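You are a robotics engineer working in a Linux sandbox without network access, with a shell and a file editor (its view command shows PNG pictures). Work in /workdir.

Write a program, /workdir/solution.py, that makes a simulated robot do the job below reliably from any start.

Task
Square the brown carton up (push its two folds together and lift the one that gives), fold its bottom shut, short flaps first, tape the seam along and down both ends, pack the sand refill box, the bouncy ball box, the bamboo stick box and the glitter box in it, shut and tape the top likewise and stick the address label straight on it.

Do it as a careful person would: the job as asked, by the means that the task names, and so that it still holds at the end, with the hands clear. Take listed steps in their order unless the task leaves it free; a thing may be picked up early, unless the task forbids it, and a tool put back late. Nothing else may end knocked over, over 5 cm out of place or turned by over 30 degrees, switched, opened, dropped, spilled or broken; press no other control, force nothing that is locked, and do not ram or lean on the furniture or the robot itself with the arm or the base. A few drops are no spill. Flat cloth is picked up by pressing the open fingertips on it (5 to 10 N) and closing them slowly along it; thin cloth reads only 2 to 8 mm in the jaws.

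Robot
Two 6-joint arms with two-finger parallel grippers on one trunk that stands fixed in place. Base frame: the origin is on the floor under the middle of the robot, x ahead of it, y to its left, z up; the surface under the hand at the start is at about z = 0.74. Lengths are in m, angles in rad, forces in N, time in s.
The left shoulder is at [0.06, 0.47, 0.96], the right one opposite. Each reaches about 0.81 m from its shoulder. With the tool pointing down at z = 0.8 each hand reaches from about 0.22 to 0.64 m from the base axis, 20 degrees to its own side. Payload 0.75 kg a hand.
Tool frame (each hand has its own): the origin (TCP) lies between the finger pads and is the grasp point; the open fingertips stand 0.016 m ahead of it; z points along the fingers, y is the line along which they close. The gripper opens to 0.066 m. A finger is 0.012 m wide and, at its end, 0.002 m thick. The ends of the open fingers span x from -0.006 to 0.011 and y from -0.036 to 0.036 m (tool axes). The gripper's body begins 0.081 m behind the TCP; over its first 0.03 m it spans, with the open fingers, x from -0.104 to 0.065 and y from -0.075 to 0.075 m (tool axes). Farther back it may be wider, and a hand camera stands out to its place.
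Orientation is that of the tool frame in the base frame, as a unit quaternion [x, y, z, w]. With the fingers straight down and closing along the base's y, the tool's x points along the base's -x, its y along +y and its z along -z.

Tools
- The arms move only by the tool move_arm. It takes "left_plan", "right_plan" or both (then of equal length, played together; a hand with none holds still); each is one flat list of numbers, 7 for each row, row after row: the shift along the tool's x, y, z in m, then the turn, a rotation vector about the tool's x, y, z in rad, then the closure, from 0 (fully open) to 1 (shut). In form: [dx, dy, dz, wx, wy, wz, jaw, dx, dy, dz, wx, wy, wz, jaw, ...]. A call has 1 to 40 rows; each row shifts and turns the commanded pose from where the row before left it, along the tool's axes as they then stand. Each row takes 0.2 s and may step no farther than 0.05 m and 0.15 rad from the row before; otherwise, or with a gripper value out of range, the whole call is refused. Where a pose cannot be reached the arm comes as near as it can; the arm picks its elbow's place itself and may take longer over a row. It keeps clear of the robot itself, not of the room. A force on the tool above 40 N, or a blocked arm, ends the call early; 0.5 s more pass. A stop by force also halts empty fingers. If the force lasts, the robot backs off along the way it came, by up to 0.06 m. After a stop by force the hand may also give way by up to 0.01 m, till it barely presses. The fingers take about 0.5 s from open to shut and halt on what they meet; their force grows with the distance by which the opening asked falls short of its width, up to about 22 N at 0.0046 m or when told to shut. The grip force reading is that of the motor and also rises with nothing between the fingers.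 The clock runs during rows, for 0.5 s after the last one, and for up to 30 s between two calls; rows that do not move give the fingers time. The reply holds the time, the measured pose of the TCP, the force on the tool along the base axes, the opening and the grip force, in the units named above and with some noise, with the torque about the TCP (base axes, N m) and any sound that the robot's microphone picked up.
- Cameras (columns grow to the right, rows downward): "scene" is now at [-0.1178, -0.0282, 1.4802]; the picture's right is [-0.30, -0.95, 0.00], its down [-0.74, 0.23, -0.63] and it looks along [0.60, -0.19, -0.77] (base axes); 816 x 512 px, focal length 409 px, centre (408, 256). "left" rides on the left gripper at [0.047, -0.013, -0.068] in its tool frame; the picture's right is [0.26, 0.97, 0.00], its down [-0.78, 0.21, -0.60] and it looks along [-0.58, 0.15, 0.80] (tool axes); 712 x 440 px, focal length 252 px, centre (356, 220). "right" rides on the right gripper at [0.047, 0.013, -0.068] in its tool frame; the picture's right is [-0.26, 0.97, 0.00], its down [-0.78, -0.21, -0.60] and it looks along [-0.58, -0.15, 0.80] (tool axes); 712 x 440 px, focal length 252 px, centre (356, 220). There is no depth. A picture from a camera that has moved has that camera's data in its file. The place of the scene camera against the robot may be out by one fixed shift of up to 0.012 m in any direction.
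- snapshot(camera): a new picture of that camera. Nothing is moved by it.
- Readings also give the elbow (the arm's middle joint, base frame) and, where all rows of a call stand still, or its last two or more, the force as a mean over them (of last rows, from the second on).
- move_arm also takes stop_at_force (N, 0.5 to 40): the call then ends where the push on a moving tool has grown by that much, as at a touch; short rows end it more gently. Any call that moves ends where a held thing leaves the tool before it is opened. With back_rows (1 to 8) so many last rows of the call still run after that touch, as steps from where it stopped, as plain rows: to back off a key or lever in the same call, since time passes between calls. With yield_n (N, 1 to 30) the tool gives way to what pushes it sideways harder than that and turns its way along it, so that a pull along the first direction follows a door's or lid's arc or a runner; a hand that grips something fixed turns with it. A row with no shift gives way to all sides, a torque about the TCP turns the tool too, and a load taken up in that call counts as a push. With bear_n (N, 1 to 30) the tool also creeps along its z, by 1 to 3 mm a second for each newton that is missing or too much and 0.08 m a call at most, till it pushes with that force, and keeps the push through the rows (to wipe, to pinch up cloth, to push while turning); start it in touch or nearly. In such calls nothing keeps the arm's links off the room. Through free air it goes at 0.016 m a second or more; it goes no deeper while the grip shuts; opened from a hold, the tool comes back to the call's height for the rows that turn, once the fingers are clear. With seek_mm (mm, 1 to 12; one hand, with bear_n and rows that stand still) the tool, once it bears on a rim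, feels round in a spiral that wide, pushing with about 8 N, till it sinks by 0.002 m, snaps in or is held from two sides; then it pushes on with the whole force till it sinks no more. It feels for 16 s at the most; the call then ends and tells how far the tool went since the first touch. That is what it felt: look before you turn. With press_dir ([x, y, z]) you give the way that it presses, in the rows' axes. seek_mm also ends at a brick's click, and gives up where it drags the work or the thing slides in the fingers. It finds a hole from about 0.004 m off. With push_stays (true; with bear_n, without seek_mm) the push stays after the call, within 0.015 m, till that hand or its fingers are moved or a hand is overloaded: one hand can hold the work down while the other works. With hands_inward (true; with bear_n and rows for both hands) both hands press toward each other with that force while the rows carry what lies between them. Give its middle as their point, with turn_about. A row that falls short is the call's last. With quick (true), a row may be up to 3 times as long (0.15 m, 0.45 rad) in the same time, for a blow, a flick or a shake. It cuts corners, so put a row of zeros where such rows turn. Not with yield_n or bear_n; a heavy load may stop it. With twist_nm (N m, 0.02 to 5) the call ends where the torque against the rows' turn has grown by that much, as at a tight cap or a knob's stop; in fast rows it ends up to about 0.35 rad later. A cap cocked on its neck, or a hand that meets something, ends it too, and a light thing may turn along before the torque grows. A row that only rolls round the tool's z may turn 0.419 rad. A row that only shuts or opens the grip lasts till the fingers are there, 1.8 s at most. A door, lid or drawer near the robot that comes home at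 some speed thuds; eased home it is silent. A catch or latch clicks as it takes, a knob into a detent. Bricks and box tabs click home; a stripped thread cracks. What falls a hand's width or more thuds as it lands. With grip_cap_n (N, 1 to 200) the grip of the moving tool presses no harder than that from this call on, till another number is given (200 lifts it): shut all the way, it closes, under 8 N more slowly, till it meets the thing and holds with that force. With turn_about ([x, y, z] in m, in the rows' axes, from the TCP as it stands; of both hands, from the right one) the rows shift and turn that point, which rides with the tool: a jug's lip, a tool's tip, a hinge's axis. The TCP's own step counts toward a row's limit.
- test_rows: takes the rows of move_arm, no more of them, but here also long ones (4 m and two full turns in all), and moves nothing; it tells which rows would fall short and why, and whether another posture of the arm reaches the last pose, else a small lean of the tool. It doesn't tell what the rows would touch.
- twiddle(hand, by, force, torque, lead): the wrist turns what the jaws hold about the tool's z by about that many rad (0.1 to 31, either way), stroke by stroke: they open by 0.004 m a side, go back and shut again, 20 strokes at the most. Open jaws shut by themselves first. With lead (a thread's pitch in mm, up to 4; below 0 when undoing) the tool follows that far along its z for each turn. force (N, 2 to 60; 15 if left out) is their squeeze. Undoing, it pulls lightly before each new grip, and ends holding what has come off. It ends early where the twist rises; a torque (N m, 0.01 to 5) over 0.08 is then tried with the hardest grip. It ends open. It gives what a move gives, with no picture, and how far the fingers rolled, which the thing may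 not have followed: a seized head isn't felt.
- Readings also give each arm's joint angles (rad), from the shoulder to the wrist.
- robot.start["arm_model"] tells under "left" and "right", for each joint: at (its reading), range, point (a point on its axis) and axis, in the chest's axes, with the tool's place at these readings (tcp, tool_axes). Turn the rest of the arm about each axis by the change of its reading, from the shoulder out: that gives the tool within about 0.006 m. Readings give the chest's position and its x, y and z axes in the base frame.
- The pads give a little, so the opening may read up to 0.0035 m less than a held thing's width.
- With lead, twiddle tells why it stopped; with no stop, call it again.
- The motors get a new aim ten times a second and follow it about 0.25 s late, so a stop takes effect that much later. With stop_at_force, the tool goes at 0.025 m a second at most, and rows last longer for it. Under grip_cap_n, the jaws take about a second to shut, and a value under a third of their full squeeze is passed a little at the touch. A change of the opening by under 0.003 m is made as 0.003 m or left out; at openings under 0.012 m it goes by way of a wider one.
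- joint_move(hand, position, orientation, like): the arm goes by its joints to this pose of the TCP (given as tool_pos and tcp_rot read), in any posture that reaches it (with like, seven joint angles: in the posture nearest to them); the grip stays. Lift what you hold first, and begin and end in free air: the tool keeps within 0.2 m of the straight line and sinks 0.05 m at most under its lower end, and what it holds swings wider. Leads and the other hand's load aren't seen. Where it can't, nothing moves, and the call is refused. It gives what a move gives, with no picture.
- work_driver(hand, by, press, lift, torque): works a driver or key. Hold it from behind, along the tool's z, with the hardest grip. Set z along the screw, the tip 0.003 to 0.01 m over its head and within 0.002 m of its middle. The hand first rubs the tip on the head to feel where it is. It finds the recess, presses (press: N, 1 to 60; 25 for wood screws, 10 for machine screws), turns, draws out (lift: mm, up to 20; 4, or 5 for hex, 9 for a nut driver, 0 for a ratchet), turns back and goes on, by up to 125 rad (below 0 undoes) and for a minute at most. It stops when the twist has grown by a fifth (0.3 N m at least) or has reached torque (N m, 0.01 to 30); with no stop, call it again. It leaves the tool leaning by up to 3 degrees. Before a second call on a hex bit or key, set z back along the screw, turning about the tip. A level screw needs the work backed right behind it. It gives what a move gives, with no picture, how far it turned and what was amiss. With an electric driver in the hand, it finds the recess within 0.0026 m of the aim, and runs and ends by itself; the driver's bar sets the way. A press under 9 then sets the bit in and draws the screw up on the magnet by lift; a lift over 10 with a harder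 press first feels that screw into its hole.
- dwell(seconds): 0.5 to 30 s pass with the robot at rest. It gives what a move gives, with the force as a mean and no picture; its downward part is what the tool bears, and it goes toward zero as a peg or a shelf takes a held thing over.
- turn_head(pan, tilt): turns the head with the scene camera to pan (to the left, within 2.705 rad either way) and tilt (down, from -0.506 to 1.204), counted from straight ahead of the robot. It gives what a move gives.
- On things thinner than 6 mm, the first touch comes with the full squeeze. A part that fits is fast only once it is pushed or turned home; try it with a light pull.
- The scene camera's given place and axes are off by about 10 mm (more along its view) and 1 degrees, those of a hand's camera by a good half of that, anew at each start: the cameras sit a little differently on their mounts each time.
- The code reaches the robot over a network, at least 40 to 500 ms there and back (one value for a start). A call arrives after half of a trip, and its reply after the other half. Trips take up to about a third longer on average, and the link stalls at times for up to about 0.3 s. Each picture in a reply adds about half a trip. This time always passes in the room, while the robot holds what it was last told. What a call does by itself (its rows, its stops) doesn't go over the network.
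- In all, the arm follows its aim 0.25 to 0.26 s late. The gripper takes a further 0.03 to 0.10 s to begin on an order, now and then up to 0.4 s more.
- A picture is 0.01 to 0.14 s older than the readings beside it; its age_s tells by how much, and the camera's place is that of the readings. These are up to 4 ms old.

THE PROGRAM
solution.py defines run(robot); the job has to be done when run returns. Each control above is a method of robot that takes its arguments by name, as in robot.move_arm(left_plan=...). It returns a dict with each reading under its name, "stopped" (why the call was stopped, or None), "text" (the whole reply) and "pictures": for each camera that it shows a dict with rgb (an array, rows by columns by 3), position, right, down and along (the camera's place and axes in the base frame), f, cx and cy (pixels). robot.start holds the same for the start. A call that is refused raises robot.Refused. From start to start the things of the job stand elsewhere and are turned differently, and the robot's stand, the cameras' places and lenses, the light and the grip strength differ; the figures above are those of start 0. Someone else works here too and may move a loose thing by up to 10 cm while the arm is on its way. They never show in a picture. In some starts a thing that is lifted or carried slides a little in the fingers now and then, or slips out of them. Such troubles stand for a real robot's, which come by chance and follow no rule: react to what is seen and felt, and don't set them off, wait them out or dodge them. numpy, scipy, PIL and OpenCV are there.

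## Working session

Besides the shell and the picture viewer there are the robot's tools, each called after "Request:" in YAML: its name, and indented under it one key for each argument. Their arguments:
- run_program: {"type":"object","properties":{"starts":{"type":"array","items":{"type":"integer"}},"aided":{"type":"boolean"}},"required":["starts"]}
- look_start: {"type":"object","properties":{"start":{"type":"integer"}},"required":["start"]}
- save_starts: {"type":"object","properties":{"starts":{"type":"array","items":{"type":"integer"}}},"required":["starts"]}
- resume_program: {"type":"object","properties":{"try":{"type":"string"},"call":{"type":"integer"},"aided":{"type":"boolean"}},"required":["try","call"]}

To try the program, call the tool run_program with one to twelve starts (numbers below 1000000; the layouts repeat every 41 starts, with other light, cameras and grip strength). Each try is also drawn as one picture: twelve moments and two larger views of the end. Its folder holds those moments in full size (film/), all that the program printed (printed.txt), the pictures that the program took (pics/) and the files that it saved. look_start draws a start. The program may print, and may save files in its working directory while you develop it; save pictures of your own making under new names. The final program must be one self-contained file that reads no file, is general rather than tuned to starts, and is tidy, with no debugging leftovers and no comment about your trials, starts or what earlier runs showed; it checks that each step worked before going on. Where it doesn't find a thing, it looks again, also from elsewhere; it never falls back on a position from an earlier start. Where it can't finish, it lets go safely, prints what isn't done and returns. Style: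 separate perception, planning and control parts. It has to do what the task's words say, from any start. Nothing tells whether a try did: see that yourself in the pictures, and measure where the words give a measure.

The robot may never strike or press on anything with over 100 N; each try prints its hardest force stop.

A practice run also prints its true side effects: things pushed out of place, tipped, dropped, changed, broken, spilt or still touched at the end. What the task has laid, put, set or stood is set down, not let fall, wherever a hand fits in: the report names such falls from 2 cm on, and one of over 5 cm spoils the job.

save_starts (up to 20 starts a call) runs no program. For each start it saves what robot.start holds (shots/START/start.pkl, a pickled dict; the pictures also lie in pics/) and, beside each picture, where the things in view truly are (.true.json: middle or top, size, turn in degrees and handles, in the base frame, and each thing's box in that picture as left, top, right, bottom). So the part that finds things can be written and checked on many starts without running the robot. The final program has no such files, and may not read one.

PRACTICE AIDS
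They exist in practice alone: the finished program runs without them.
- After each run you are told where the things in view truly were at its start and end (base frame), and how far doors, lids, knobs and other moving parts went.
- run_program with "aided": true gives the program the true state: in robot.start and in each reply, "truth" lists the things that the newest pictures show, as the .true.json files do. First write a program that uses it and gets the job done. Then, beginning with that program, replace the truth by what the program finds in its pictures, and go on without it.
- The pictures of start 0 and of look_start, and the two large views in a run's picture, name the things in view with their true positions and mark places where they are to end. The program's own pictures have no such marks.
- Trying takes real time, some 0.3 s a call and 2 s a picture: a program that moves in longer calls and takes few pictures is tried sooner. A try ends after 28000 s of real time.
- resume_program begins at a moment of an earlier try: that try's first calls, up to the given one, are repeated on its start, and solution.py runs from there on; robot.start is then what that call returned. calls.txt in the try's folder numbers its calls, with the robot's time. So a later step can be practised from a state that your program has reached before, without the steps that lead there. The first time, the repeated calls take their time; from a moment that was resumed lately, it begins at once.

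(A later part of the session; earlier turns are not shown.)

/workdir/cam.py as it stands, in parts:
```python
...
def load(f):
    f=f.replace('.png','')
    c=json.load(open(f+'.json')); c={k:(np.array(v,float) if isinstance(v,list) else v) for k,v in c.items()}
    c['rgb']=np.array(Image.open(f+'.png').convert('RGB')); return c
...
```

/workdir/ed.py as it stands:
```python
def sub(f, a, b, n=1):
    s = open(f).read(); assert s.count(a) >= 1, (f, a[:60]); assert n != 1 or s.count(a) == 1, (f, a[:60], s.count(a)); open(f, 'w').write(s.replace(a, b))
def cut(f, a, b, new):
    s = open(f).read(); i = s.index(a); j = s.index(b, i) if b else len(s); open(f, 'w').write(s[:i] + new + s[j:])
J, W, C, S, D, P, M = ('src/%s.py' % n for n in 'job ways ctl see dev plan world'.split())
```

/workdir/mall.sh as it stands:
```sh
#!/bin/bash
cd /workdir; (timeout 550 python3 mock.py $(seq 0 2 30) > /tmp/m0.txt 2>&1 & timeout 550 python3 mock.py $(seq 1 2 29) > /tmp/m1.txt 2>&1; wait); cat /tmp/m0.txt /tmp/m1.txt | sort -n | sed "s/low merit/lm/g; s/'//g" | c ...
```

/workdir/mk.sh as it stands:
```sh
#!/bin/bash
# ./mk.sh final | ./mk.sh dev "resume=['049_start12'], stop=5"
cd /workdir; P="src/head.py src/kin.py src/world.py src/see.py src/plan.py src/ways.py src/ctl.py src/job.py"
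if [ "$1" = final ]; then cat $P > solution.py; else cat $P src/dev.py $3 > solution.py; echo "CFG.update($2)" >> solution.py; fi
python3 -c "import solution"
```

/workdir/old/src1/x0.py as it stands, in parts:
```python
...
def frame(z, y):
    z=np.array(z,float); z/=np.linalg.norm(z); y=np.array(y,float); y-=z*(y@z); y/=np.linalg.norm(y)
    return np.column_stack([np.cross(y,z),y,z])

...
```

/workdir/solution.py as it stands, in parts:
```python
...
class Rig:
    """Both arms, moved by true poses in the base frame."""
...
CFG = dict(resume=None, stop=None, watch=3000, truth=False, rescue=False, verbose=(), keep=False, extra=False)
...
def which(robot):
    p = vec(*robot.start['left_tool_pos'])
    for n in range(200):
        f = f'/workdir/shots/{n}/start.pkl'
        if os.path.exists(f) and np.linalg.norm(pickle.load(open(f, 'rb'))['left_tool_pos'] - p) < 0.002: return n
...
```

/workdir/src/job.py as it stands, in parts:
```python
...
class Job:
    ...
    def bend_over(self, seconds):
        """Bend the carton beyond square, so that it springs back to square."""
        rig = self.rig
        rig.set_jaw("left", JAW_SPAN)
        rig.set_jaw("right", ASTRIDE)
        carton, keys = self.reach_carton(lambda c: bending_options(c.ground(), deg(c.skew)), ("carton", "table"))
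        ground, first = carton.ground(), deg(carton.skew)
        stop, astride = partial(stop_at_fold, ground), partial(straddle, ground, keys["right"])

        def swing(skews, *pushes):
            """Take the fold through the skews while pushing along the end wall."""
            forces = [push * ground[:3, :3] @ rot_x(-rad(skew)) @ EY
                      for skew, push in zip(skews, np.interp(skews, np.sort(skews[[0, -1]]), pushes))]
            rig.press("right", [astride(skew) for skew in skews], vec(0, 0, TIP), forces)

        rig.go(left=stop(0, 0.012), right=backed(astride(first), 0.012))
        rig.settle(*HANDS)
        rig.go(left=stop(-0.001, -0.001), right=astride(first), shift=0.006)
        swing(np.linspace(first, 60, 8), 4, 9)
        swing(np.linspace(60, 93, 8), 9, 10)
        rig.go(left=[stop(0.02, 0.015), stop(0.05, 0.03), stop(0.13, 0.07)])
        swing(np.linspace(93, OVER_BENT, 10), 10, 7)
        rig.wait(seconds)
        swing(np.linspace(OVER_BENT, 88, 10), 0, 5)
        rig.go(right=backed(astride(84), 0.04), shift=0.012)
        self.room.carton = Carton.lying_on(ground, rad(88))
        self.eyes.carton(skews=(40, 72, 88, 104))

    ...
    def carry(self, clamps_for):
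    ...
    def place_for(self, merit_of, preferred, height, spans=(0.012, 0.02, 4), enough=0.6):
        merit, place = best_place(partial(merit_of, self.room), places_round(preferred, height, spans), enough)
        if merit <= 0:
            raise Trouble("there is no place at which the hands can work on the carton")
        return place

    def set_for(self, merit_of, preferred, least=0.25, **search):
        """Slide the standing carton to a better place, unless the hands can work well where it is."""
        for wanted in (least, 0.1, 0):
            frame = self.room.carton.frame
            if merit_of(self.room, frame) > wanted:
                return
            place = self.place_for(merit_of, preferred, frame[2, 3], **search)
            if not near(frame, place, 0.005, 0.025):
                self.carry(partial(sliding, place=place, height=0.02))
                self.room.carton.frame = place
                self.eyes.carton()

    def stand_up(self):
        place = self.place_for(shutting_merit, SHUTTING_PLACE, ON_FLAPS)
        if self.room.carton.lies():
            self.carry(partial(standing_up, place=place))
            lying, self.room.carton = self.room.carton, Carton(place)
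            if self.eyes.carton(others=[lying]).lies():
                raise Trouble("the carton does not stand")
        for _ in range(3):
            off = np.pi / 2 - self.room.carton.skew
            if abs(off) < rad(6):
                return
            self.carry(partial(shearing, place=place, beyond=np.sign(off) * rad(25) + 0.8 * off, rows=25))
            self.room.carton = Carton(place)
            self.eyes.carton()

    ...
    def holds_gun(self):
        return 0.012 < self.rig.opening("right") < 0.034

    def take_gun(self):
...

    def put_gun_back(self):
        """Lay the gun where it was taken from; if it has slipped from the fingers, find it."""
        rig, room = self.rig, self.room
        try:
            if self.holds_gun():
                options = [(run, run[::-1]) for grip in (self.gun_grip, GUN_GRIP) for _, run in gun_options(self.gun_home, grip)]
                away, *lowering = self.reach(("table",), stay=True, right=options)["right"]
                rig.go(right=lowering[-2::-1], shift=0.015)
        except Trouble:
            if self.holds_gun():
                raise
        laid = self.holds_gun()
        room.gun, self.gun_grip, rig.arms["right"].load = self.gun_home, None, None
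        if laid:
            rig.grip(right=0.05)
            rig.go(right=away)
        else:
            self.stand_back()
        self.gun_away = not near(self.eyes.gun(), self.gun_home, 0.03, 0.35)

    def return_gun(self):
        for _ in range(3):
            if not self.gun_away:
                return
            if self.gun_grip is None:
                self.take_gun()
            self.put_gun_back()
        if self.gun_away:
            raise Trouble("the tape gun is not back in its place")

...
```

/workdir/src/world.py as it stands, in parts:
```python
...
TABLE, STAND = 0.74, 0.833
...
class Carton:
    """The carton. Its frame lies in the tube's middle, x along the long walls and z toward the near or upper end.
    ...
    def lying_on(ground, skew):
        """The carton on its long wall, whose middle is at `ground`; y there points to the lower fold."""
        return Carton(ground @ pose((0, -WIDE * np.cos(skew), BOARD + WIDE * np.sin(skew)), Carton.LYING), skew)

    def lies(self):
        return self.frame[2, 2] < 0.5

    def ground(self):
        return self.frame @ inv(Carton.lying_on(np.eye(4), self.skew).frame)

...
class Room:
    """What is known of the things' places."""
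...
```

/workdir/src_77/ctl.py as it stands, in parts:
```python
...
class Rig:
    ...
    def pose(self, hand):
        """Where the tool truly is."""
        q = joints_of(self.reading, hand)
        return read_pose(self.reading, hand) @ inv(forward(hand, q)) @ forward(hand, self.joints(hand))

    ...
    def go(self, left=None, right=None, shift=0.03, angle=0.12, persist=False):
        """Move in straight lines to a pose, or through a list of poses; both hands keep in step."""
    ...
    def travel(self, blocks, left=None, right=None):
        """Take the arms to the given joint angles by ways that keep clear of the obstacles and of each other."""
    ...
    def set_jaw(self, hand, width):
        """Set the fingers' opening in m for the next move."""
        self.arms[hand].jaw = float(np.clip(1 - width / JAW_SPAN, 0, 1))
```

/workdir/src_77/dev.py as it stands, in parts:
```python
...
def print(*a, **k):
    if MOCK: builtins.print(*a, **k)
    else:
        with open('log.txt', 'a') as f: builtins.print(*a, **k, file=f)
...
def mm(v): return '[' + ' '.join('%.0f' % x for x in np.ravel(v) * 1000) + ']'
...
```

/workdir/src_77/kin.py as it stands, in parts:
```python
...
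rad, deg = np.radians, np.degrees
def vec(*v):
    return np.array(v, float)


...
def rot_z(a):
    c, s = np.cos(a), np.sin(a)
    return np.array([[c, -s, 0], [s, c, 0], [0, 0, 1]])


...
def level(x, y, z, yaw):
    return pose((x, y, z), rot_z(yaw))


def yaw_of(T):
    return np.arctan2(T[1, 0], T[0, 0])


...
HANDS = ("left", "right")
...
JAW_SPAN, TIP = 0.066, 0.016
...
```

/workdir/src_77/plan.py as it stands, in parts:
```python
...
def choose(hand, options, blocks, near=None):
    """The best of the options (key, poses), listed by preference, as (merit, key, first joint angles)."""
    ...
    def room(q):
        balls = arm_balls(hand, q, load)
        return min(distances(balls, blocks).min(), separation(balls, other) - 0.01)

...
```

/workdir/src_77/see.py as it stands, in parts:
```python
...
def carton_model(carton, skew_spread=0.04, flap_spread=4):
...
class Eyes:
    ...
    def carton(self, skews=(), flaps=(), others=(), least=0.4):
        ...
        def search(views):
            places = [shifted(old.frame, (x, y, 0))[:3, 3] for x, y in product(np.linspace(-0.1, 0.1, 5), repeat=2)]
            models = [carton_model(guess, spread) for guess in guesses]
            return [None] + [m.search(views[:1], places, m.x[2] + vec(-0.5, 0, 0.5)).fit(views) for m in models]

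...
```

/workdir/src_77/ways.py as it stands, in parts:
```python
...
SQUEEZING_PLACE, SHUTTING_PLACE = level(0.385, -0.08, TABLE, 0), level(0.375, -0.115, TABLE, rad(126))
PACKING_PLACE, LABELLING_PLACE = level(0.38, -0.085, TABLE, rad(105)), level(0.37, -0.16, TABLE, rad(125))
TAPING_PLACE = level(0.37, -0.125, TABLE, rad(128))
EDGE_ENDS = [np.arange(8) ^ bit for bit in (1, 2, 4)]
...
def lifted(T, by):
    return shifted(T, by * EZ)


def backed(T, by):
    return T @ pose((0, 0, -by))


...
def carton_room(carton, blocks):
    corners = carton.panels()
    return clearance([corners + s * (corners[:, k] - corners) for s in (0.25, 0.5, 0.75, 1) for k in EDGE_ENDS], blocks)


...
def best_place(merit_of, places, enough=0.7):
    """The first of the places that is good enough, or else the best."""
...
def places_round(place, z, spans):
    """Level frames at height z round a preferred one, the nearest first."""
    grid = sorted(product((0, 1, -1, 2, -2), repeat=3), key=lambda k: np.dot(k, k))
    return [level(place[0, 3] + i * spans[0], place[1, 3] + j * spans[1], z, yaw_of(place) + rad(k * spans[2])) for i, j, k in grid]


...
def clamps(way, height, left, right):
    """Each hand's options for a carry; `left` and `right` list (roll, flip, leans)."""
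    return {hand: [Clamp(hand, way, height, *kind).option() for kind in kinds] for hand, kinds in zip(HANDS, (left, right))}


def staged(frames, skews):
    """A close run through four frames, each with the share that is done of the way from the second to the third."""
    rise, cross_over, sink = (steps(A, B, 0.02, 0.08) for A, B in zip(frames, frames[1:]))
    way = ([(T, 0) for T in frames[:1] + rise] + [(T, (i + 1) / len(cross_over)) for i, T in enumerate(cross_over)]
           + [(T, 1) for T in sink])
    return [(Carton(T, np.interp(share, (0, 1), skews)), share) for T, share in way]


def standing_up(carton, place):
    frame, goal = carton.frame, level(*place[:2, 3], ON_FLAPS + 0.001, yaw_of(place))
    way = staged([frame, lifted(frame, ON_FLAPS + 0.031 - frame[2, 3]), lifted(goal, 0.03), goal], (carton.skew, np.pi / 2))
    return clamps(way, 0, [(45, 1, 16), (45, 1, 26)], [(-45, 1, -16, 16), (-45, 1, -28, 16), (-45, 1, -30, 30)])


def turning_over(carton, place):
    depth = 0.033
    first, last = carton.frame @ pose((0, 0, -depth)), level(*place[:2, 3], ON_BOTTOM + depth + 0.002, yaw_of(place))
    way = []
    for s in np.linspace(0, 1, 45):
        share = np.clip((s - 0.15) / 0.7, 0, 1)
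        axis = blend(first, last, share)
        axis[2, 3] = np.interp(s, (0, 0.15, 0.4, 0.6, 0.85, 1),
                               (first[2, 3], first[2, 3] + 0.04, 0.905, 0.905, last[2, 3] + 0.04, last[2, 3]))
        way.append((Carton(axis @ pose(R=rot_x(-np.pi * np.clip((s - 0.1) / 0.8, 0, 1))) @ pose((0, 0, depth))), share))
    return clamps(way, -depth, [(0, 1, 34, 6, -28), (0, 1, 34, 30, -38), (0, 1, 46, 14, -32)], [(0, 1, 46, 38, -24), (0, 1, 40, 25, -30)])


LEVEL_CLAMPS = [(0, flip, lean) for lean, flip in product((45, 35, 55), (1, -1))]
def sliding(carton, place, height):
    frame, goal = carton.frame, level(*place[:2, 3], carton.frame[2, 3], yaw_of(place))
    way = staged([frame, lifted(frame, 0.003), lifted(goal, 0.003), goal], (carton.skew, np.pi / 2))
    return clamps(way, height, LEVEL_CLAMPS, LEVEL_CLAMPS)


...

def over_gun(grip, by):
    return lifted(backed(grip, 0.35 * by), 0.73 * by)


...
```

```bash
cd /workdir; cp -r src src_78; cat > e_.py <<'E'
from ed import *
sub(W,'''TAPING_PLACE = level(0.37, -0.125, TABLE, rad(128))''','''RAISING_PLACE, TAPING_PLACE = level(0.39, -0.08, TABLE, rad(90)), level(0.37, -0.125, TABLE, rad(128))''')
sub(W,'''def turning_over(carton, place):''','''def carried_to(frame, place):
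    """The frame, moved level to a place's x, y and yaw."""
    return level(*place[:2, 3], frame[2, 3], yaw_of(place)) @ pose(R=rot_z(-yaw_of(frame)) @ frame[:3, :3])


def raising_merit(room, place):
    """How well the squared carton can be stood up when it lies at a place."""
    carton, blocks = Carton(carried_to(room.carton.frame, place), room.carton.skew), room.blocks("carton", "table")
    merit = 0.5 + carton_room(carton, blocks) / 0.02
    for hand, options in standing_up(carton, SHUTTING_PLACE).items():
        if merit > 0:
            merit = min(merit, choose(hand, options, blocks)[0])
    return merit


def turning_over(carton, place):''')
sub(W,'''    frame, goal = carton.frame, level(*place[:2, 3], carton.frame[2, 3], yaw_of(place))
    way = staged([frame, lifted(frame, 0.003), lifted(goal, 0.003), goal], (carton.skew, np.pi / 2))
    return clamps(way, height, LEVEL_CLAMPS, LEVEL_CLAMPS)''','''    way = staged([carton.frame, lifted(carton.frame, 0.003), lifted(place, 0.003), place], (carton.skew, np.pi / 2))
    kinds = [(roll, *kind[1:]) for roll in ((90, 60, 120) if carton.lies() else (0,)) for kind in LEVEL_CLAMPS]
    return clamps(way, height, kinds, kinds)''')
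sub(W,'''def over_gun(grip, by):''','''GUN_ROLLS = (2.5, -0.5)  # the right wrist's roll with the gun as it is lifted, and as it tapes


def gun_upright(roll):
    """A posture in which the wrist can roll without the gun's weight twisting it in the fingers."""
    return vec(-0.3, -0.45, 2.25, 1.95, 1.2, roll)


def over_gun(grip, by):''')
sub(J,'''            place = self.place_for(merit_of, preferred, frame[2, 3], **search)
''','''            place = carried_to(frame, self.place_for(merit_of, preferred, frame[2, 3], **search))
''')
sub(J,'''        if self.room.carton.lies():
            self.carry(partial(standing_up''','''        if self.room.carton.lies():
            with suppress(Trouble):
                self.set_for(raising_merit, RAISING_PLACE, 0)
            self.carry(partial(standing_up''')
sub(J,'''        rig.go(right=backed(astride(84), 0.04), shift=0.012)
''','''        rig.go(right=[backed(astride(84), 0.04), lifted(backed(astride(84), 0.05), 0.05)], shift=0.012)
''')
sub(J,'''    def put_gun_back(self):''','''    def roll_gun(self, first, last):
        """Take the wrist from one roll to the other, unless it is there already."""
        q = self.rig.arms["right"].aim
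        if q[4] > 0 and abs(q[5] - first) < abs(q[5] - last):
            for roll in (first, last):
                self.rig.travel(self.room.blocks(), right=gun_upright(roll))

    def put_gun_back(self):''')
sub(J,'''            if self.holds_gun():
                options =''','''            if self.holds_gun():
                self.roll_gun(*GUN_ROLLS[::-1])
                options =''')
sub(J,'''        self.take_gun()
        rig.set_jaw("left", JAW_SPAN)''','''        self.take_gun()
        self.roll_gun(*GUN_ROLLS)
        rig.set_jaw("left", JAW_SPAN)''')
sub(S,'''            models = [carton_model(guess, spread) for guess in guesses]
''','''            square = [Carton.lying_on(old.ground(), np.pi / 2)] * bool(old.lies() and old.skew > rad(60))
            models = [carton_model(guess, spread) for guess in guesses + square]
''')
E
python3 e_.py; ./mk.sh dev "truth=True"; timeout 280 ./mall.sh 2>&1 | tail -12; cat > t_.py <<'E'
from u2 import *
for n,yaw,p in ((15,129,(0.433,-0.144)),(20,126,(0.388,-0.159)),(20,60,(0.4,-0.1)),(20,94,(0.375,-0.2)),(20,94,(0.45,-0.2)),(20,94,(0.45,0.0))):
    D=pickle.load(open(f'runs/078_start{n}/states.pkl','rb')); d=pickle.loads(D[3]['state']); room=Room(); room.__dict__.update(d['room'])
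    room.carton=c=Carton.lying_on(level(*p,TABLE,rad(yaw-90)),rad(90)); t0=time.time()
    m,place=best_place(partial(raising_merit,room),places_round(RAISING_PLACE,c.frame[2,3],(0.012,0.02,4)),0.6)
    O=sliding(c,carried_to(c.frame,place),0.02)
    R={h:choose(h,O[h],room.blocks('carton','table')) for h in HANDS}
    print(n,yaw,p,'now %.2f'%raising_merit(room,c.frame),'goal %.2f'%m,mm(place[:2,3]),deg(yaw_of(place)),[(round(R[h][0],2),R[h][1] and [o[0] for o in O[h]].index(R[h][1])) for h in HANDS],'%.1fs'%(time.time()-t0))
E
timeout 200 python3 t_.py
```

```text
19 t 805 
20 t 819 1:lm {right: 0.36} | 1:nudged right [-30 0]
21 t 807 
22 t 801 3:lm {left: 0.43, right: 1.0} | 12:lm {left: 0.4, right: 0.5}
23 t 818 1:lm {right: 0.35}
24 t 810 
25 t 801 
26 t 809 6:lm {left: 0.44} | 13:lm {left: 0.31}
27 t 805 
28 t 829 0:!! UNREACHABLE left call 1 row 0 [ 0.353 -0.004 0.996] [-0. 0. -1.]
29 t 807 
30 t 823 
15 129 (0.433, -0.144) now -inf goal 1.00 [390 -80] 90.0 [(np.float64(0.93), 4), (1.0, 0)] 0.1s
20 126 (0.388, -0.159) now -1.16 goal 1.00 [390 -80] 90.0 [(np.float64(0.84), 4), (1.0, 1)] 0.1s
20 60 (0.4, -0.1) now -0.10 goal 1.00 [390 -80] 90.0 [(np.float64(0.89), 0), (1.0, 0)] 0.1s
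20 94 (0.375, -0.2) now 0.23 goal 1.00 [390 -80] 90.0 [(1.0, 0), (1.0, 0)] 0.1s
20 94 (0.45, -0.2) now -0.37 goal 1.00 [390 -80] 90.0 [(1.0, 0), (1.0, 0)] 0.1s
20 94 (0.45, 0.0) now 0.47 goal 1.00 [390 -80] 90.0 [(1.0, 0), (1.0, 0)] 0.1s
```

```bash
cd /workdir; cat mk.sh; cat > x79.py <<'E'
_run79, _go79, WHICH = run, Rig.go, [None]
def _go(s, left=None, right=None, shift=0.03, **k):
    if WHICH[0] == 15 and STEP[0] == 2 and isinstance(right, list) and len(right) == 2 and shift == 0.012 and left is None: right = right[0]
    return _go79(s, left=left, right=right, shift=shift, **k)
Rig.go = _go
def run(robot):
    WHICH[0] = which(robot)
    if WHICH[0] == 20: CFG['verbose'] = {2: 2}
    _run79(robot)
E
./mk.sh dev "watch=3000" x79.py; tail -12 solution.py; python3 -c "import solution"
```

```text
#!/bin/bash
# ./mk.sh final | ./mk.sh dev "resume=['049_start12'], stop=5"
cd /workdir; P="src/head.py src/kin.py src/world.py src/see.py src/plan.py src/ways.py src/ctl.py src/job.py"
if [ "$1" = final ]; then cat $P > solution.py; else cat $P src/dev.py $3 > solution.py; echo "CFG.update($2)" >> solution.py; fi
python3 -c "import solution"
        if job.attempt(logged): return
    print('## done t%.0f call %d real %.0f' % (robot.t, robot.n, time.time() - t0))
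_run79, _go79, WHICH = run, Rig.go, [None]
def _go(s, left=None, right=None, shift=0.03, **k):
    if WHICH[0] == 15 and STEP[0] == 2 and isinstance(right, list) and len(right) == 2 and shift == 0.012 and left is None: right = right[0]
    return _go79(s, left=left, right=right, shift=shift, **k)
Rig.go = _go
def run(robot):
    WHICH[0] = which(robot)
    if WHICH[0] == 20: CFG['verbose'] = {2: 2}
    _run79(robot)
CFG.update(watch=3000)
```

Request:
run_program:
  starts: [14,15,20,22,21,24,25,26,27,29,30,28]
  aided: true

```text
start 14: the program ran to its end; ended at 1154 s after 610 calls; force stops 0; side effects: none; picture: runs/079_start14/film.png
truly, at the start (base frame, m): brown carton middle [0.353, -0.107, 0.742], turned -98.0 degrees; sand refill box middle [0.307, 0.156, 0.758], turned -108.0 degrees; brown carton inside top [0.309, -0.1, 0.813], turned -98.0 degrees; bouncy ball box middle [0.43, 0.166, 0.757], turned 121.0 degrees; bamboo stick box middle [0.294, 0.075, 0.755], turned -98.0 degrees; glitter box middle [0.437, 0.062, 0.756], turned -132.0 degrees; address label middle [0.544, 0.108, 0.815], turned -89.0 degrees; brown carton left bottom flap middle [0.276, -0.065, 0.748], turned to 0.0 degrees (shut 90.0, open 0.0); brown carton front bottom flap middle [0.267, -0.094, 0.742], turned to 0.0 degrees (shut 90.0, open 0.0); brown carton left wall middle [0.357, -0.077, 0.748], turned to 2.0 degrees (shut 90.0, open 0.0); label feeder middle [0.57, 0.108, 0.777], turned -89.0 degrees; brown carton back bottom flap middle [0.247, -0.232, 0.751], turned to 0.0 degrees (shut 90.0, open 0.0); brown carton left top flap middle [0.439, -0.089, 0.748], turned to 0.0 degrees (shut 90.0, open 0.0); brown carton back wall middle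 [0.332, -0.245, 0.751], turned to 178.0 degrees (shut 90.0, open 0.0); brown carton front top flap middle [0.438, -0.119, 0.742], turned to 0.0 degrees (shut 90.0, open 0.0); brown carton back top flap middle [0.417, -0.258, 0.751], turned to 0.0 degrees (shut 90.0, open 0.0)
truly, at the end (base frame, m): address label middle [0.36, -0.117, 0.845], turned -142.0 degrees; brown carton right top flap middle [0.403, -0.174, 0.839], turned to 90.0 degrees (shut 90.0, open 0.0); brown carton back top flap middle [0.335, -0.146, 0.843], turned to 90.2 degrees (shut 90.0, open 0.0); brown carton back wall middle [0.307, -0.168, 0.792], turned to 91.2 degrees (shut 90.0, open 0.0); brown carton right wall middle [0.426, -0.201, 0.792], turned to 88.8 degrees (shut 90.0, open 0.0); red tape gun middle [0.464, -0.514, 0.769], turned 6.0 degrees; brown carton front top flap middle [0.389, -0.098, 0.843], turned to 90.3 degrees (shut 90.0, open 0.0); brown carton left top flap middle [0.321, -0.07, 0.839], turned to 90.0 degrees (shut 90.0, open 0.0); brown carton left wall middle [0.298, -0.043, 0.792], turned to 88.8 degrees (shut 90.0, open 0.0)
truly, parts that move: brown carton left bottom flap turns from 90 (shut) to 0 (open) degrees: 0 at the start, 0 to 121.6 on the way, 89.7 at the end; brown carton front bottom flap turns from 90 (shut) to 0 (open) degrees: 0 at the start, -2.8 to 90.4 on the way, 89.9 at the end; brown carton left wall turns from 90 (shut) to 0 (open) degrees: 2 at the start, 2 to 135 on the way, 88.8 at the end; brown carton back bottom flap turns from 90 (shut) to 0 (open) degrees: 0 at the start, 0 to 90.3 on the way, 90 at the end; brown carton left top flap turns from 90 (shut) to 0 (open) degrees: 0 at the start, -0.5 to 108.3 on the way, 90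 at the end; brown carton back wall turns from 90 (shut) to 0 (open) degrees: 178 at the start, 45 to 178 on the way, 91.2 at the end; brown carton front top flap turns from 90 (shut) to 0 (open) degrees: 0 at the start, -53.4 to 90.4 on the way, 90.3 at the end; brown carton back top flap turns from 90 (shut) to 0 (open) degrees: 0 at the start, -36.5 to 90.4 on the way, 90.2 at the end

start 15: the program ran to its end; ended at 1292 s after 636 calls; force stops 2, the hardest at 51 N; side effects: none; picture: runs/079_start15/film.png
truly, at the start (base frame, m): brown carton middle [0.362, -0.11, 0.742], turned -89.0 degrees; sand refill box middle [0.374, 0.196, 0.758], turned 43.0 degrees; brown carton inside top [0.317, -0.111, 0.813], turned -89.0 degrees; bouncy ball box middle [0.512, 0.157, 0.757], turned -10.0 degrees; bamboo stick box middle [0.359, 0.046, 0.755], turned -85.0 degrees; glitter box middle [0.487, 0.031, 0.756], turned -99.0 degrees; address label middle [0.613, 0.117, 0.815], turned -80.0 degrees; brown carton back wall middle [0.365, -0.25, 0.751], turned to 178.0 degrees (shut 90.0, open 0.0); brown carton back bottom flap middle [0.279, -0.252, 0.751], turned to 0.0 degrees (shut 90.0, open 0.0); brown carton back top flap middle [0.452, -0.247, 0.751], turned to 0.0 degrees (shut 90.0, open 0.0); brown carton left wall middle [0.361, -0.08, 0.748], turned to 2.0 degrees (shut 90.0, open 0.0); brown carton front bottom flap middle [0.275, -0.112, 0.742], turned to 0.0 degrees (shut 90.0, open 0.0); brown carton front top flap middle [0.448, -0.108, 0.742], turned to 0.0 degrees (shut 90.0, open 0.0); brown carton left bottom flap middle [0.278, -0.082, 0.748], turned to 0.0 degrees (shut 90.0, open 0.0); brown carton left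 top flap middle [0.443, -0.078, 0.748], turned to 0.0 degrees (shut 90.0, open 0.0); label feeder middle [0.639, 0.122, 0.777], turned -80.0 degrees
truly, at the end (base frame, m): address label middle [0.363, -0.115, 0.845], turned -144.0 degrees; brown carton right top flap middle [0.403, -0.165, 0.839], turned to 89.9 degrees (shut 90.0, open 0.0); red tape gun middle [0.435, -0.47, 0.769], turned 13.0 degrees; brown carton back top flap middle [0.336, -0.133, 0.843], turned to 90.2 degrees (shut 90.0, open 0.0); brown carton right wall middle [0.425, -0.194, 0.792], turned to 89.5 degrees (shut 90.0, open 0.0); brown carton back wall middle [0.307, -0.154, 0.792], turned to 90.5 degrees (shut 90.0, open 0.0); brown carton front top flap middle [0.394, -0.09, 0.843], turned to 90.3 degrees (shut 90.0, open 0.0); brown carton left top flap middle [0.326, -0.058, 0.839], turned to 89.9 degrees (shut 90.0, open 0.0); brown carton left wall middle [0.305, -0.029, 0.792], turned to 89.5 degrees (shut 90.0, open 0.0)
truly, parts that move: brown carton back wall turns from 90 (shut) to 0 (open) degrees: 178 at the start, 45 to 178 on the way, 90.5 at the end; brown carton back bottom flap turns from 90 (shut) to 0 (open) degrees: 0 at the start, -1.2 to 90.4 on the way, 90 at the end; brown carton back top flap turns from 90 (shut) to 0 (open) degrees: 0 at the start, -43.5 to 90.3 on the way, 90.2 at the end; brown carton left wall turns from 90 (shut) to 0 (open) degrees: 2 at the start, 2 to 135 on the way, 89.5 at the end; brown carton front bottom flap turns from 90 (shut) to 0 (open) degrees: 0 at the start, -2.6 to 90.3 on the way, 90 at the end; brown carton front top flap turns from 90 (shut) to 0 (open) degrees: 0 at the start, -54.1 to 90.4 on the way, 90.3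 at the end; brown carton left bottom flap turns from 90 (shut) to 0 (open) degrees: 0 at the start, 0 to 124.8 on the way, 89.7 at the end; brown carton left top flap turns from 90 (shut) to 0 (open) degrees: 0 at the start, 0 to 110.4 on the way, 89.9 at the end

start 20: the program ran to its end; ended at 258 s after 227 calls; force stops 0; side effects: order carton right is still touched; order sand is still touched; order sticks is still touched; order balls is still touched; order glitter is still touched; picture: runs/079_start20/film.png
truly, at the start (base frame, m): brown carton middle [0.376, -0.074, 0.742], turned -87.0 degrees; sand refill box middle [0.634, -0.065, 0.758], turned -53.0 degrees; brown carton inside top [0.331, -0.077, 0.813], turned -87.0 degrees; bouncy ball box middle [0.342, 0.167, 0.757], turned -75.0 degrees; bamboo stick box middle [0.352, 0.07, 0.755], turned -87.0 degrees; glitter box middle [0.473, 0.121, 0.756], turned -63.0 degrees; address label middle [0.6, 0.137, 0.815], turned -89.0 degrees; brown carton back bottom flap middle [0.297, -0.219, 0.751], turned to 0.0 degrees (shut 90.0, open 0.0); brown carton back wall middle [0.383, -0.214, 0.751], turned to 178.0 degrees (shut 90.0, open 0.0); brown carton front bottom flap middle [0.29, -0.079, 0.742], turned to 0.0 degrees (shut 90.0, open 0.0); brown carton left bottom flap middle [0.292, -0.048, 0.748], turned to 0.0 degrees (shut 90.0, open 0.0); brown carton left wall middle [0.374, -0.044, 0.748], turned to 2.0 degrees (shut 90.0, open 0.0); brown carton back top flap middle [0.469, -0.21, 0.751], turned to 0.0 degrees (shut 90.0, open 0.0); brown carton front top flap middle [0.462, -0.07, 0.742], turned to 0.0 degrees (shut 90.0, open 0.0); brown carton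 left top flap middle [0.457, -0.04, 0.748], turned to 0.0 degrees (shut 90.0, open 0.0); label feeder middle [0.626, 0.137, 0.777], turned -89.0 degrees
truly, at the end (base frame, m): brown carton middle [0.318, -0.347, 0.831], turned -103.0 degrees; sand refill box middle [0.086, 0.035, 0.851], turned 91.0 degrees; bouncy ball box middle [-0.02, 0.031, 0.85], turned 90.0 degrees; bamboo stick box middle [-0.019, -0.059, 0.848], turned 90.0 degrees; glitter box middle [0.079, -0.057, 0.849], turned -89.0 degrees; address label middle [0.6, 0.137, 0.815], turned -89.0 degrees; brown carton right wall middle [0.311, -0.38, 0.974], turned to 64.8 degrees (shut 90.0, open 0.0); brown carton back wall middle [0.335, -0.286, 0.96], turned to 115.2 degrees (shut 90.0, open 0.0); brown carton right bottom flap middle [0.231, -0.36, 0.975], turned to 0.0 degrees (shut 90.0, open 0.0); brown carton right top flap middle [0.391, -0.4, 0.973], turned to 0.0 degrees (shut 90.0, open 0.0); brown carton back bottom flap middle [0.251, -0.265, 0.961], turned to 0.0 degrees (shut 90.0, open 0.0); brown carton back top flap middle [0.418, -0.307, 0.959], turned to 0.0 degrees (shut 90.0, open 0.0); brown carton front bottom flap middle [0.234, -0.326, 0.832], turned to 0.4 degrees (shut 90.0, open 0.0); brown carton left wall middle [0.342, -0.253, 0.818], turned to 64.8 degrees (shut 90.0, open 0.0); brown carton left bottom flap middle [0.262, -0.233, 0.819], turned to -0.0 degrees (shut 90.0, open 0.0); brown carton left top flap middle [0.421, -0.273, 0.817], turned to -0.0 degrees (shut 90.0, open 0.0)
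truly, parts that move: brown carton back bottom flap turns from 90 (shut) to 0 (open) degrees: 0 at the start, 0 to 0 on the way, 0 at the end; brown carton back wall turns from 90 (shut) to 0 (open) degrees: 178 at the start, 45 to 178 on the way, 115.2 at the end; brown carton front bottom flap turns from 90 (shut) to 0 (open) degrees: 0 at the start, 0 to 0.4 on the way, 0.4 at the end; brown carton left bottom flap turns from 90 (shut) to 0 (open) degrees: 0 at the start, 0 to 0 on the way, -0 at the end; brown carton left wall turns from 90 (shut) to 0 (open) degrees: 2 at the start, 2 to 135 on the way, 64.8 at the end; brown carton back top flap turns from 90 (shut) to 0 (open) degrees: 0 at the start, 0 to 0 on the way, 0 at the end; brown carton front top flap turns from 90 (shut) to 0 (open) degrees: 0 at the start, 0 to 0.3 on the way, 0.3 at the end; brown carton left top flap turns from 90 (shut) to 0 (open) degrees: 0 at the start, 0 to 0 on the way, -0 at the end

start 22: the program ran to its end; ended at 1011 s after 561 calls; force stops 0; side effects: none; picture: runs/079_start22/film.png
truly, at the start (base frame, m): brown carton middle [0.378, -0.146, 0.742], turned -97.0 degrees; sand refill box middle [0.311, 0.119, 0.758], turned 158.0 degrees; brown carton inside top [0.334, -0.141, 0.813], turned -97.0 degrees; bouncy ball box middle [0.417, 0.136, 0.757], turned -129.0 degrees; bamboo stick box middle [0.311, 0.026, 0.755], turned 85.0 degrees; glitter box middle [0.41, 0.037, 0.756], turned -89.0 degrees; address label middle [0.53, 0.062, 0.815], turned -91.0 degrees; brown carton left wall middle [0.382, -0.116, 0.748], turned to 2.0 degrees (shut 90.0, open 0.0); brown carton back wall middle [0.362, -0.285, 0.751], turned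 to 178.0 degrees (shut 90.0, open 0.0); brown carton left top flap middle [0.464, -0.125, 0.748], turned to 0.0 degrees (shut 90.0, open 0.0); brown carton front top flap middle [0.464, -0.156, 0.742], turned to 0.0 degrees (shut 90.0, open 0.0); brown carton left bottom flap middle [0.3, -0.106, 0.748], turned to 0.0 degrees (shut 90.0, open 0.0); brown carton front bottom flap middle [0.293, -0.136, 0.742], turned to 0.0 degrees (shut 90.0, open 0.0); brown carton back top flap middle [0.448, -0.295, 0.751], turned to 0.0 degrees (shut 90.0, open 0.0); brown carton back bottom flap middle [0.276, -0.275, 0.751], turned to 0.0 degrees (shut 90.0, open 0.0); carton leaflet middle [0.699, -0.233, 0.873], turned -91.0 degrees
truly, at the end (base frame, m): address label middle [0.356, -0.116, 0.845], turned -144.0 degrees; brown carton right top flap middle [0.39, -0.173, 0.839], turned to 90.0 degrees (shut 90.0, open 0.0); brown carton back top flap middle [0.324, -0.14, 0.843], turned to 90.3 degrees (shut 90.0, open 0.0); brown carton right wall middle [0.41, -0.202, 0.792], turned to 88.7 degrees (shut 90.0, open 0.0); brown carton back wall middle [0.294, -0.16, 0.792], turned to 91.3 degrees (shut 90.0, open 0.0); brown carton front top flap middle [0.382, -0.097, 0.843], turned to 90.3 degrees (shut 90.0, open 0.0); red tape gun middle [0.521, -0.518, 0.769], turned 16.0 degrees; brown carton left top flap middle [0.316, -0.064, 0.839], turned to 90.0 degrees (shut 90.0, open 0.0); brown carton left wall middle [0.295, -0.035, 0.792], turned to 88.7 degrees (shut 90.0, open 0.0); carton leaflet middle [0.699, -0.233, 0.873], turned -91.0 degrees
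truly, parts that move: brown carton left wall turns from 90 (shut) to 0 (open) degrees: 2 at the start, 2 to 135 on the way, 88.7 at the end; brown carton back wall turns from 90 (shut) to 0 (open) degrees: 178 at the start, 45 to 178 on the way, 91.3 at the end; brown carton left top flap turns from 90 (shut) to 0 (open) degrees: 0 at the start, -1.3 to 105.1 on the way, 90 at the end; brown carton front top flap turns from 90 (shut) to 0 (open) degrees: 0 at the start, -53.6 to 90.4 on the way, 90.3 at the end; brown carton left bottom flap turns from 90 (shut) to 0 (open) degrees: 0 at the start, 0 to 123.8 on the way, 89.7 at the end; brown carton front bottom flap turns from 90 (shut) to 0 (open) degrees: 0 at the start, -2.9 to 90.4 on the way, 90 at the end; brown carton back top flap turns from 90 (shut) to 0 (open) degrees: 0 at the start, -45.2 to 90.4 on the way, 90.3 at the end; brown carton back bottom flap turns from 90 (shut) to 0 (open) degrees: 0 at the start, -0.8 to 90.4 on the way, 90 at the end

start 21: the program ran to its end; ended at 259 s after 182 calls; force stops 0; side effects: order sand is still touched; order sticks is still touched; order balls is still touched; order glitter is still touched; picture: runs/079_start21/film.png
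truly, at the start (base frame, m): brown carton middle [0.448, -0.09, 0.742], turned -90.0 degrees; sand refill box middle [0.336, 0.212, 0.758], turned 81.0 degrees; brown carton inside top [0.403, -0.09, 0.813], turned -90.0 degrees; bouncy ball box middle [0.512, 0.194, 0.757], turned -61.0 degrees; bamboo stick box middle [0.328, 0.066, 0.755], turned -128.0 degrees; glitter box middle [0.506, 0.055, 0.756], turned 129.0 degrees; address label middle [0.608, 0.13, 0.815], turned -90.0 degrees; brown carton left bottom flap middle [0.366, -0.06, 0.748], turned to 0.0 degrees (shut 90.0, open 0.0); brown carton front bottom flap middle [0.362, -0.09, 0.742], turned to 0.0 degrees (shut 90.0, open 0.0); brown carton back bottom flap middle [0.362, -0.23, 0.751], turned to 0.0 degrees (shut 90.0, open 0.0); brown carton left wall middle [0.448, -0.06, 0.748], turned to 2.0 degrees (shut 90.0, open 0.0); label feeder middle [0.634, 0.13, 0.777], turned -90.0 degrees; brown carton back wall middle [0.448, -0.23, 0.751], turned to 178.0 degrees (shut 90.0, open 0.0); brown carton left top flap middle [0.53, -0.06, 0.748], turned to 0.0 degrees (shut 90.0, open 0.0); brown carton front top flap middle [0.534, -0.09, 0.742], turned to 0.0 degrees (shut 90.0, open 0.0); brown carton back top flap middle [0.534, -0.23, 0.751], turned to 0.0 degrees (shut 90.0, open 0.0)
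truly, at the end (base frame, m): sand refill box middle [-0.025, -0.05, 0.851], turned 89.0 degrees; brown carton inside top [0.409, 0.113, 0.813], turned -91.0 degrees; bouncy ball box middle [0.075, -0.052, 0.85], turned -91.0 degrees; bamboo stick box middle [0.07, 0.035, 0.848], turned 89.0 degrees; glitter box middle [-0.031, 0.044, 0.849], turned 90.0 degrees; address label middle [0.608, 0.13, 0.815], turned -90.0 degrees; red tape gun middle [0.472, -0.455, 0.769], turned 3.0 degrees; brown carton left bottom flap middle [0.371, 0.149, 0.771], turned to 0.0 degrees (shut 90.0, open 0.0); brown carton left wall middle [0.454, 0.149, 0.771], turned to 21.7 degrees (shut 90.0, open 0.0); brown carton front bottom flap middle [0.367, 0.114, 0.742], turned to 0.7 degrees (shut 90.0, open 0.0); brown carton right bottom flap middle [0.369, -0.052, 0.768], turned to -0.0 degrees (shut 90.0, open 0.0); brown carton left top flap middle [0.536, 0.148, 0.771], turned to 0.0 degrees (shut 90.0, open 0.0); brown carton back bottom flap middle [0.366, -0.016, 0.797], turned to 0.0 degrees (shut 90.0, open 0.0); brown carton right wall middle [0.452, -0.053, 0.768], turned to 21.7 degrees (shut 90.0, open 0.0); brown carton back wall middle [0.452, -0.017, 0.797], turned to 158.3 degrees (shut 90.0, open 0.0)
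truly, parts that move: brown carton left bottom flap turns from 90 (shut) to 0 (open) degrees: 0 at the start, 0 to 0 on the way, 0 at the end; brown carton front bottom flap turns from 90 (shut) to 0 (open) degrees: 0 at the start, 0 to 0.7 on the way, 0.7 at the end; brown carton back bottom flap turns from 90 (shut) to 0 (open) degrees: 0 at the start, 0 to 0 on the way, 0 at the end; brown carton left wall turns from 90 (shut) to 0 (open) degrees: 2 at the start, 2 to 81.3 on the way, 21.7 at the end; brown carton back wall turns from 90 (shut) to 0 (open) degrees: 178 at the start, 98.7 to 178 on the way, 158.3 at the end; brown carton left top flap turns from 90 (shut) to 0 (open) degrees: 0 at the start, 0 to 0 on the way, 0 at the end; brown carton front top flap turns from 90 (shut) to 0 (open) degrees: 0 at the start, 0 to 0.1 on the way, 0.1 at the end; brown carton back top flap turns from 90 (shut) to 0 (open) degrees: 0 at the start, 0 to 0.5 on the way, 0.5 at the end

start 24: the program ran to its end; ended at 1041 s after 637 calls; force stops 0; side effects: none; picture: runs/079_start24/film.png
truly, at the start (base frame, m): brown carton middle [0.448, -0.09, 0.742], turned -90.0 degrees; sand refill box middle [0.348, 0.175, 0.758], turned -92.0 degrees; brown carton inside top [0.403, -0.09, 0.813], turned -90.0 degrees; bouncy ball box middle [0.461, 0.144, 0.757], turned 96.0 degrees; bamboo stick box middle [0.348, 0.085, 0.755], turned -92.0 degrees; glitter box middle [0.516, 0.074, 0.756], turned -83.0 degrees; address label middle [0.608, 0.13, 0.815], turned -90.0 degrees; brown carton front bottom flap middle [0.362, -0.09, 0.742], turned to 0.0 degrees (shut 90.0, open 0.0); brown carton left bottom flap middle [0.366, -0.06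, 0.748], turned to 0.0 degrees (shut 90.0, open 0.0); brown carton back bottom flap middle [0.362, -0.23, 0.751], turned to 0.0 degrees (shut 90.0, open 0.0); brown carton left wall middle [0.448, -0.06, 0.748], turned to 2.0 degrees (shut 90.0, open 0.0); brown carton back wall middle [0.448, -0.23, 0.751], turned to 178.0 degrees (shut 90.0, open 0.0); brown carton left top flap middle [0.53, -0.06, 0.748], turned to 0.0 degrees (shut 90.0, open 0.0); brown carton front top flap middle [0.534, -0.09, 0.742], turned to 0.0 degrees (shut 90.0, open 0.0); brown carton back top flap middle [0.534, -0.23, 0.751], turned to 0.0 degrees (shut 90.0, open 0.0); red tape gun middle [0.472, -0.453, 0.769], turned 5.0 degrees
truly, at the end (base frame, m): address label middle [0.368, -0.125, 0.845], turned -142.0 degrees; brown carton right top flap middle [0.409, -0.174, 0.839], turned to 90.0 degrees (shut 90.0, open 0.0); brown carton back top flap middle [0.342, -0.145, 0.843], turned to 90.3 degrees (shut 90.0, open 0.0); red tape gun middle [0.474, -0.438, 0.769], turned 20.0 degrees; brown carton right wall middle [0.431, -0.202, 0.792], turned to 87.9 degrees (shut 90.0, open 0.0); brown carton back wall middle [0.314, -0.167, 0.792], turned to 92.1 degrees (shut 90.0, open 0.0); brown carton front top flap middle [0.396, -0.097, 0.843], turned to 90.3 degrees (shut 90.0, open 0.0); brown carton left top flap middle [0.329, -0.068, 0.839], turned to 90.0 degrees (shut 90.0, open 0.0); brown carton left wall middle [0.306, -0.04, 0.792], turned to 87.9 degrees (shut 90.0, open 0.0)
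truly, parts that move: brown carton front bottom flap turns from 90 (shut) to 0 (open) degrees: 0 at the start, -10.9 to 90.4 on the way, 90 at the end; brown carton left bottom flap turns from 90 (shut) to 0 (open) degrees: 0 at the start, 0 to 125.3 on the way, 89.7 at the end; brown carton back bottom flap turns from 90 (shut) to 0 (open) degrees: 0 at the start, -4.2 to 90.4 on the way, 90 at the end; brown carton left wall turns from 90 (shut) to 0 (open) degrees: 2 at the start, 2 to 135 on the way, 87.9 at the end; brown carton back wall turns from 90 (shut) to 0 (open) degrees: 178 at the start, 45 to 178 on the way, 92.1 at the end; brown carton left top flap turns from 90 (shut) to 0 (open) degrees: 0 at the start, -0.8 to 109.7 on the way, 90 at the end; brown carton front top flap turns from 90 (shut) to 0 (open) degrees: 0 at the start, -53.8 to 90.4 on the way, 90.3 at the end; brown carton back top flap turns from 90 (shut) to 0 (open) degrees: 0 at the start, -45.4 to 90.4 on the way, 90.3 at the end

start 25: the program ran to its end; ended at 997 s after 545 calls; force stops 0; side effects: none; picture: runs/079_start25/film.png
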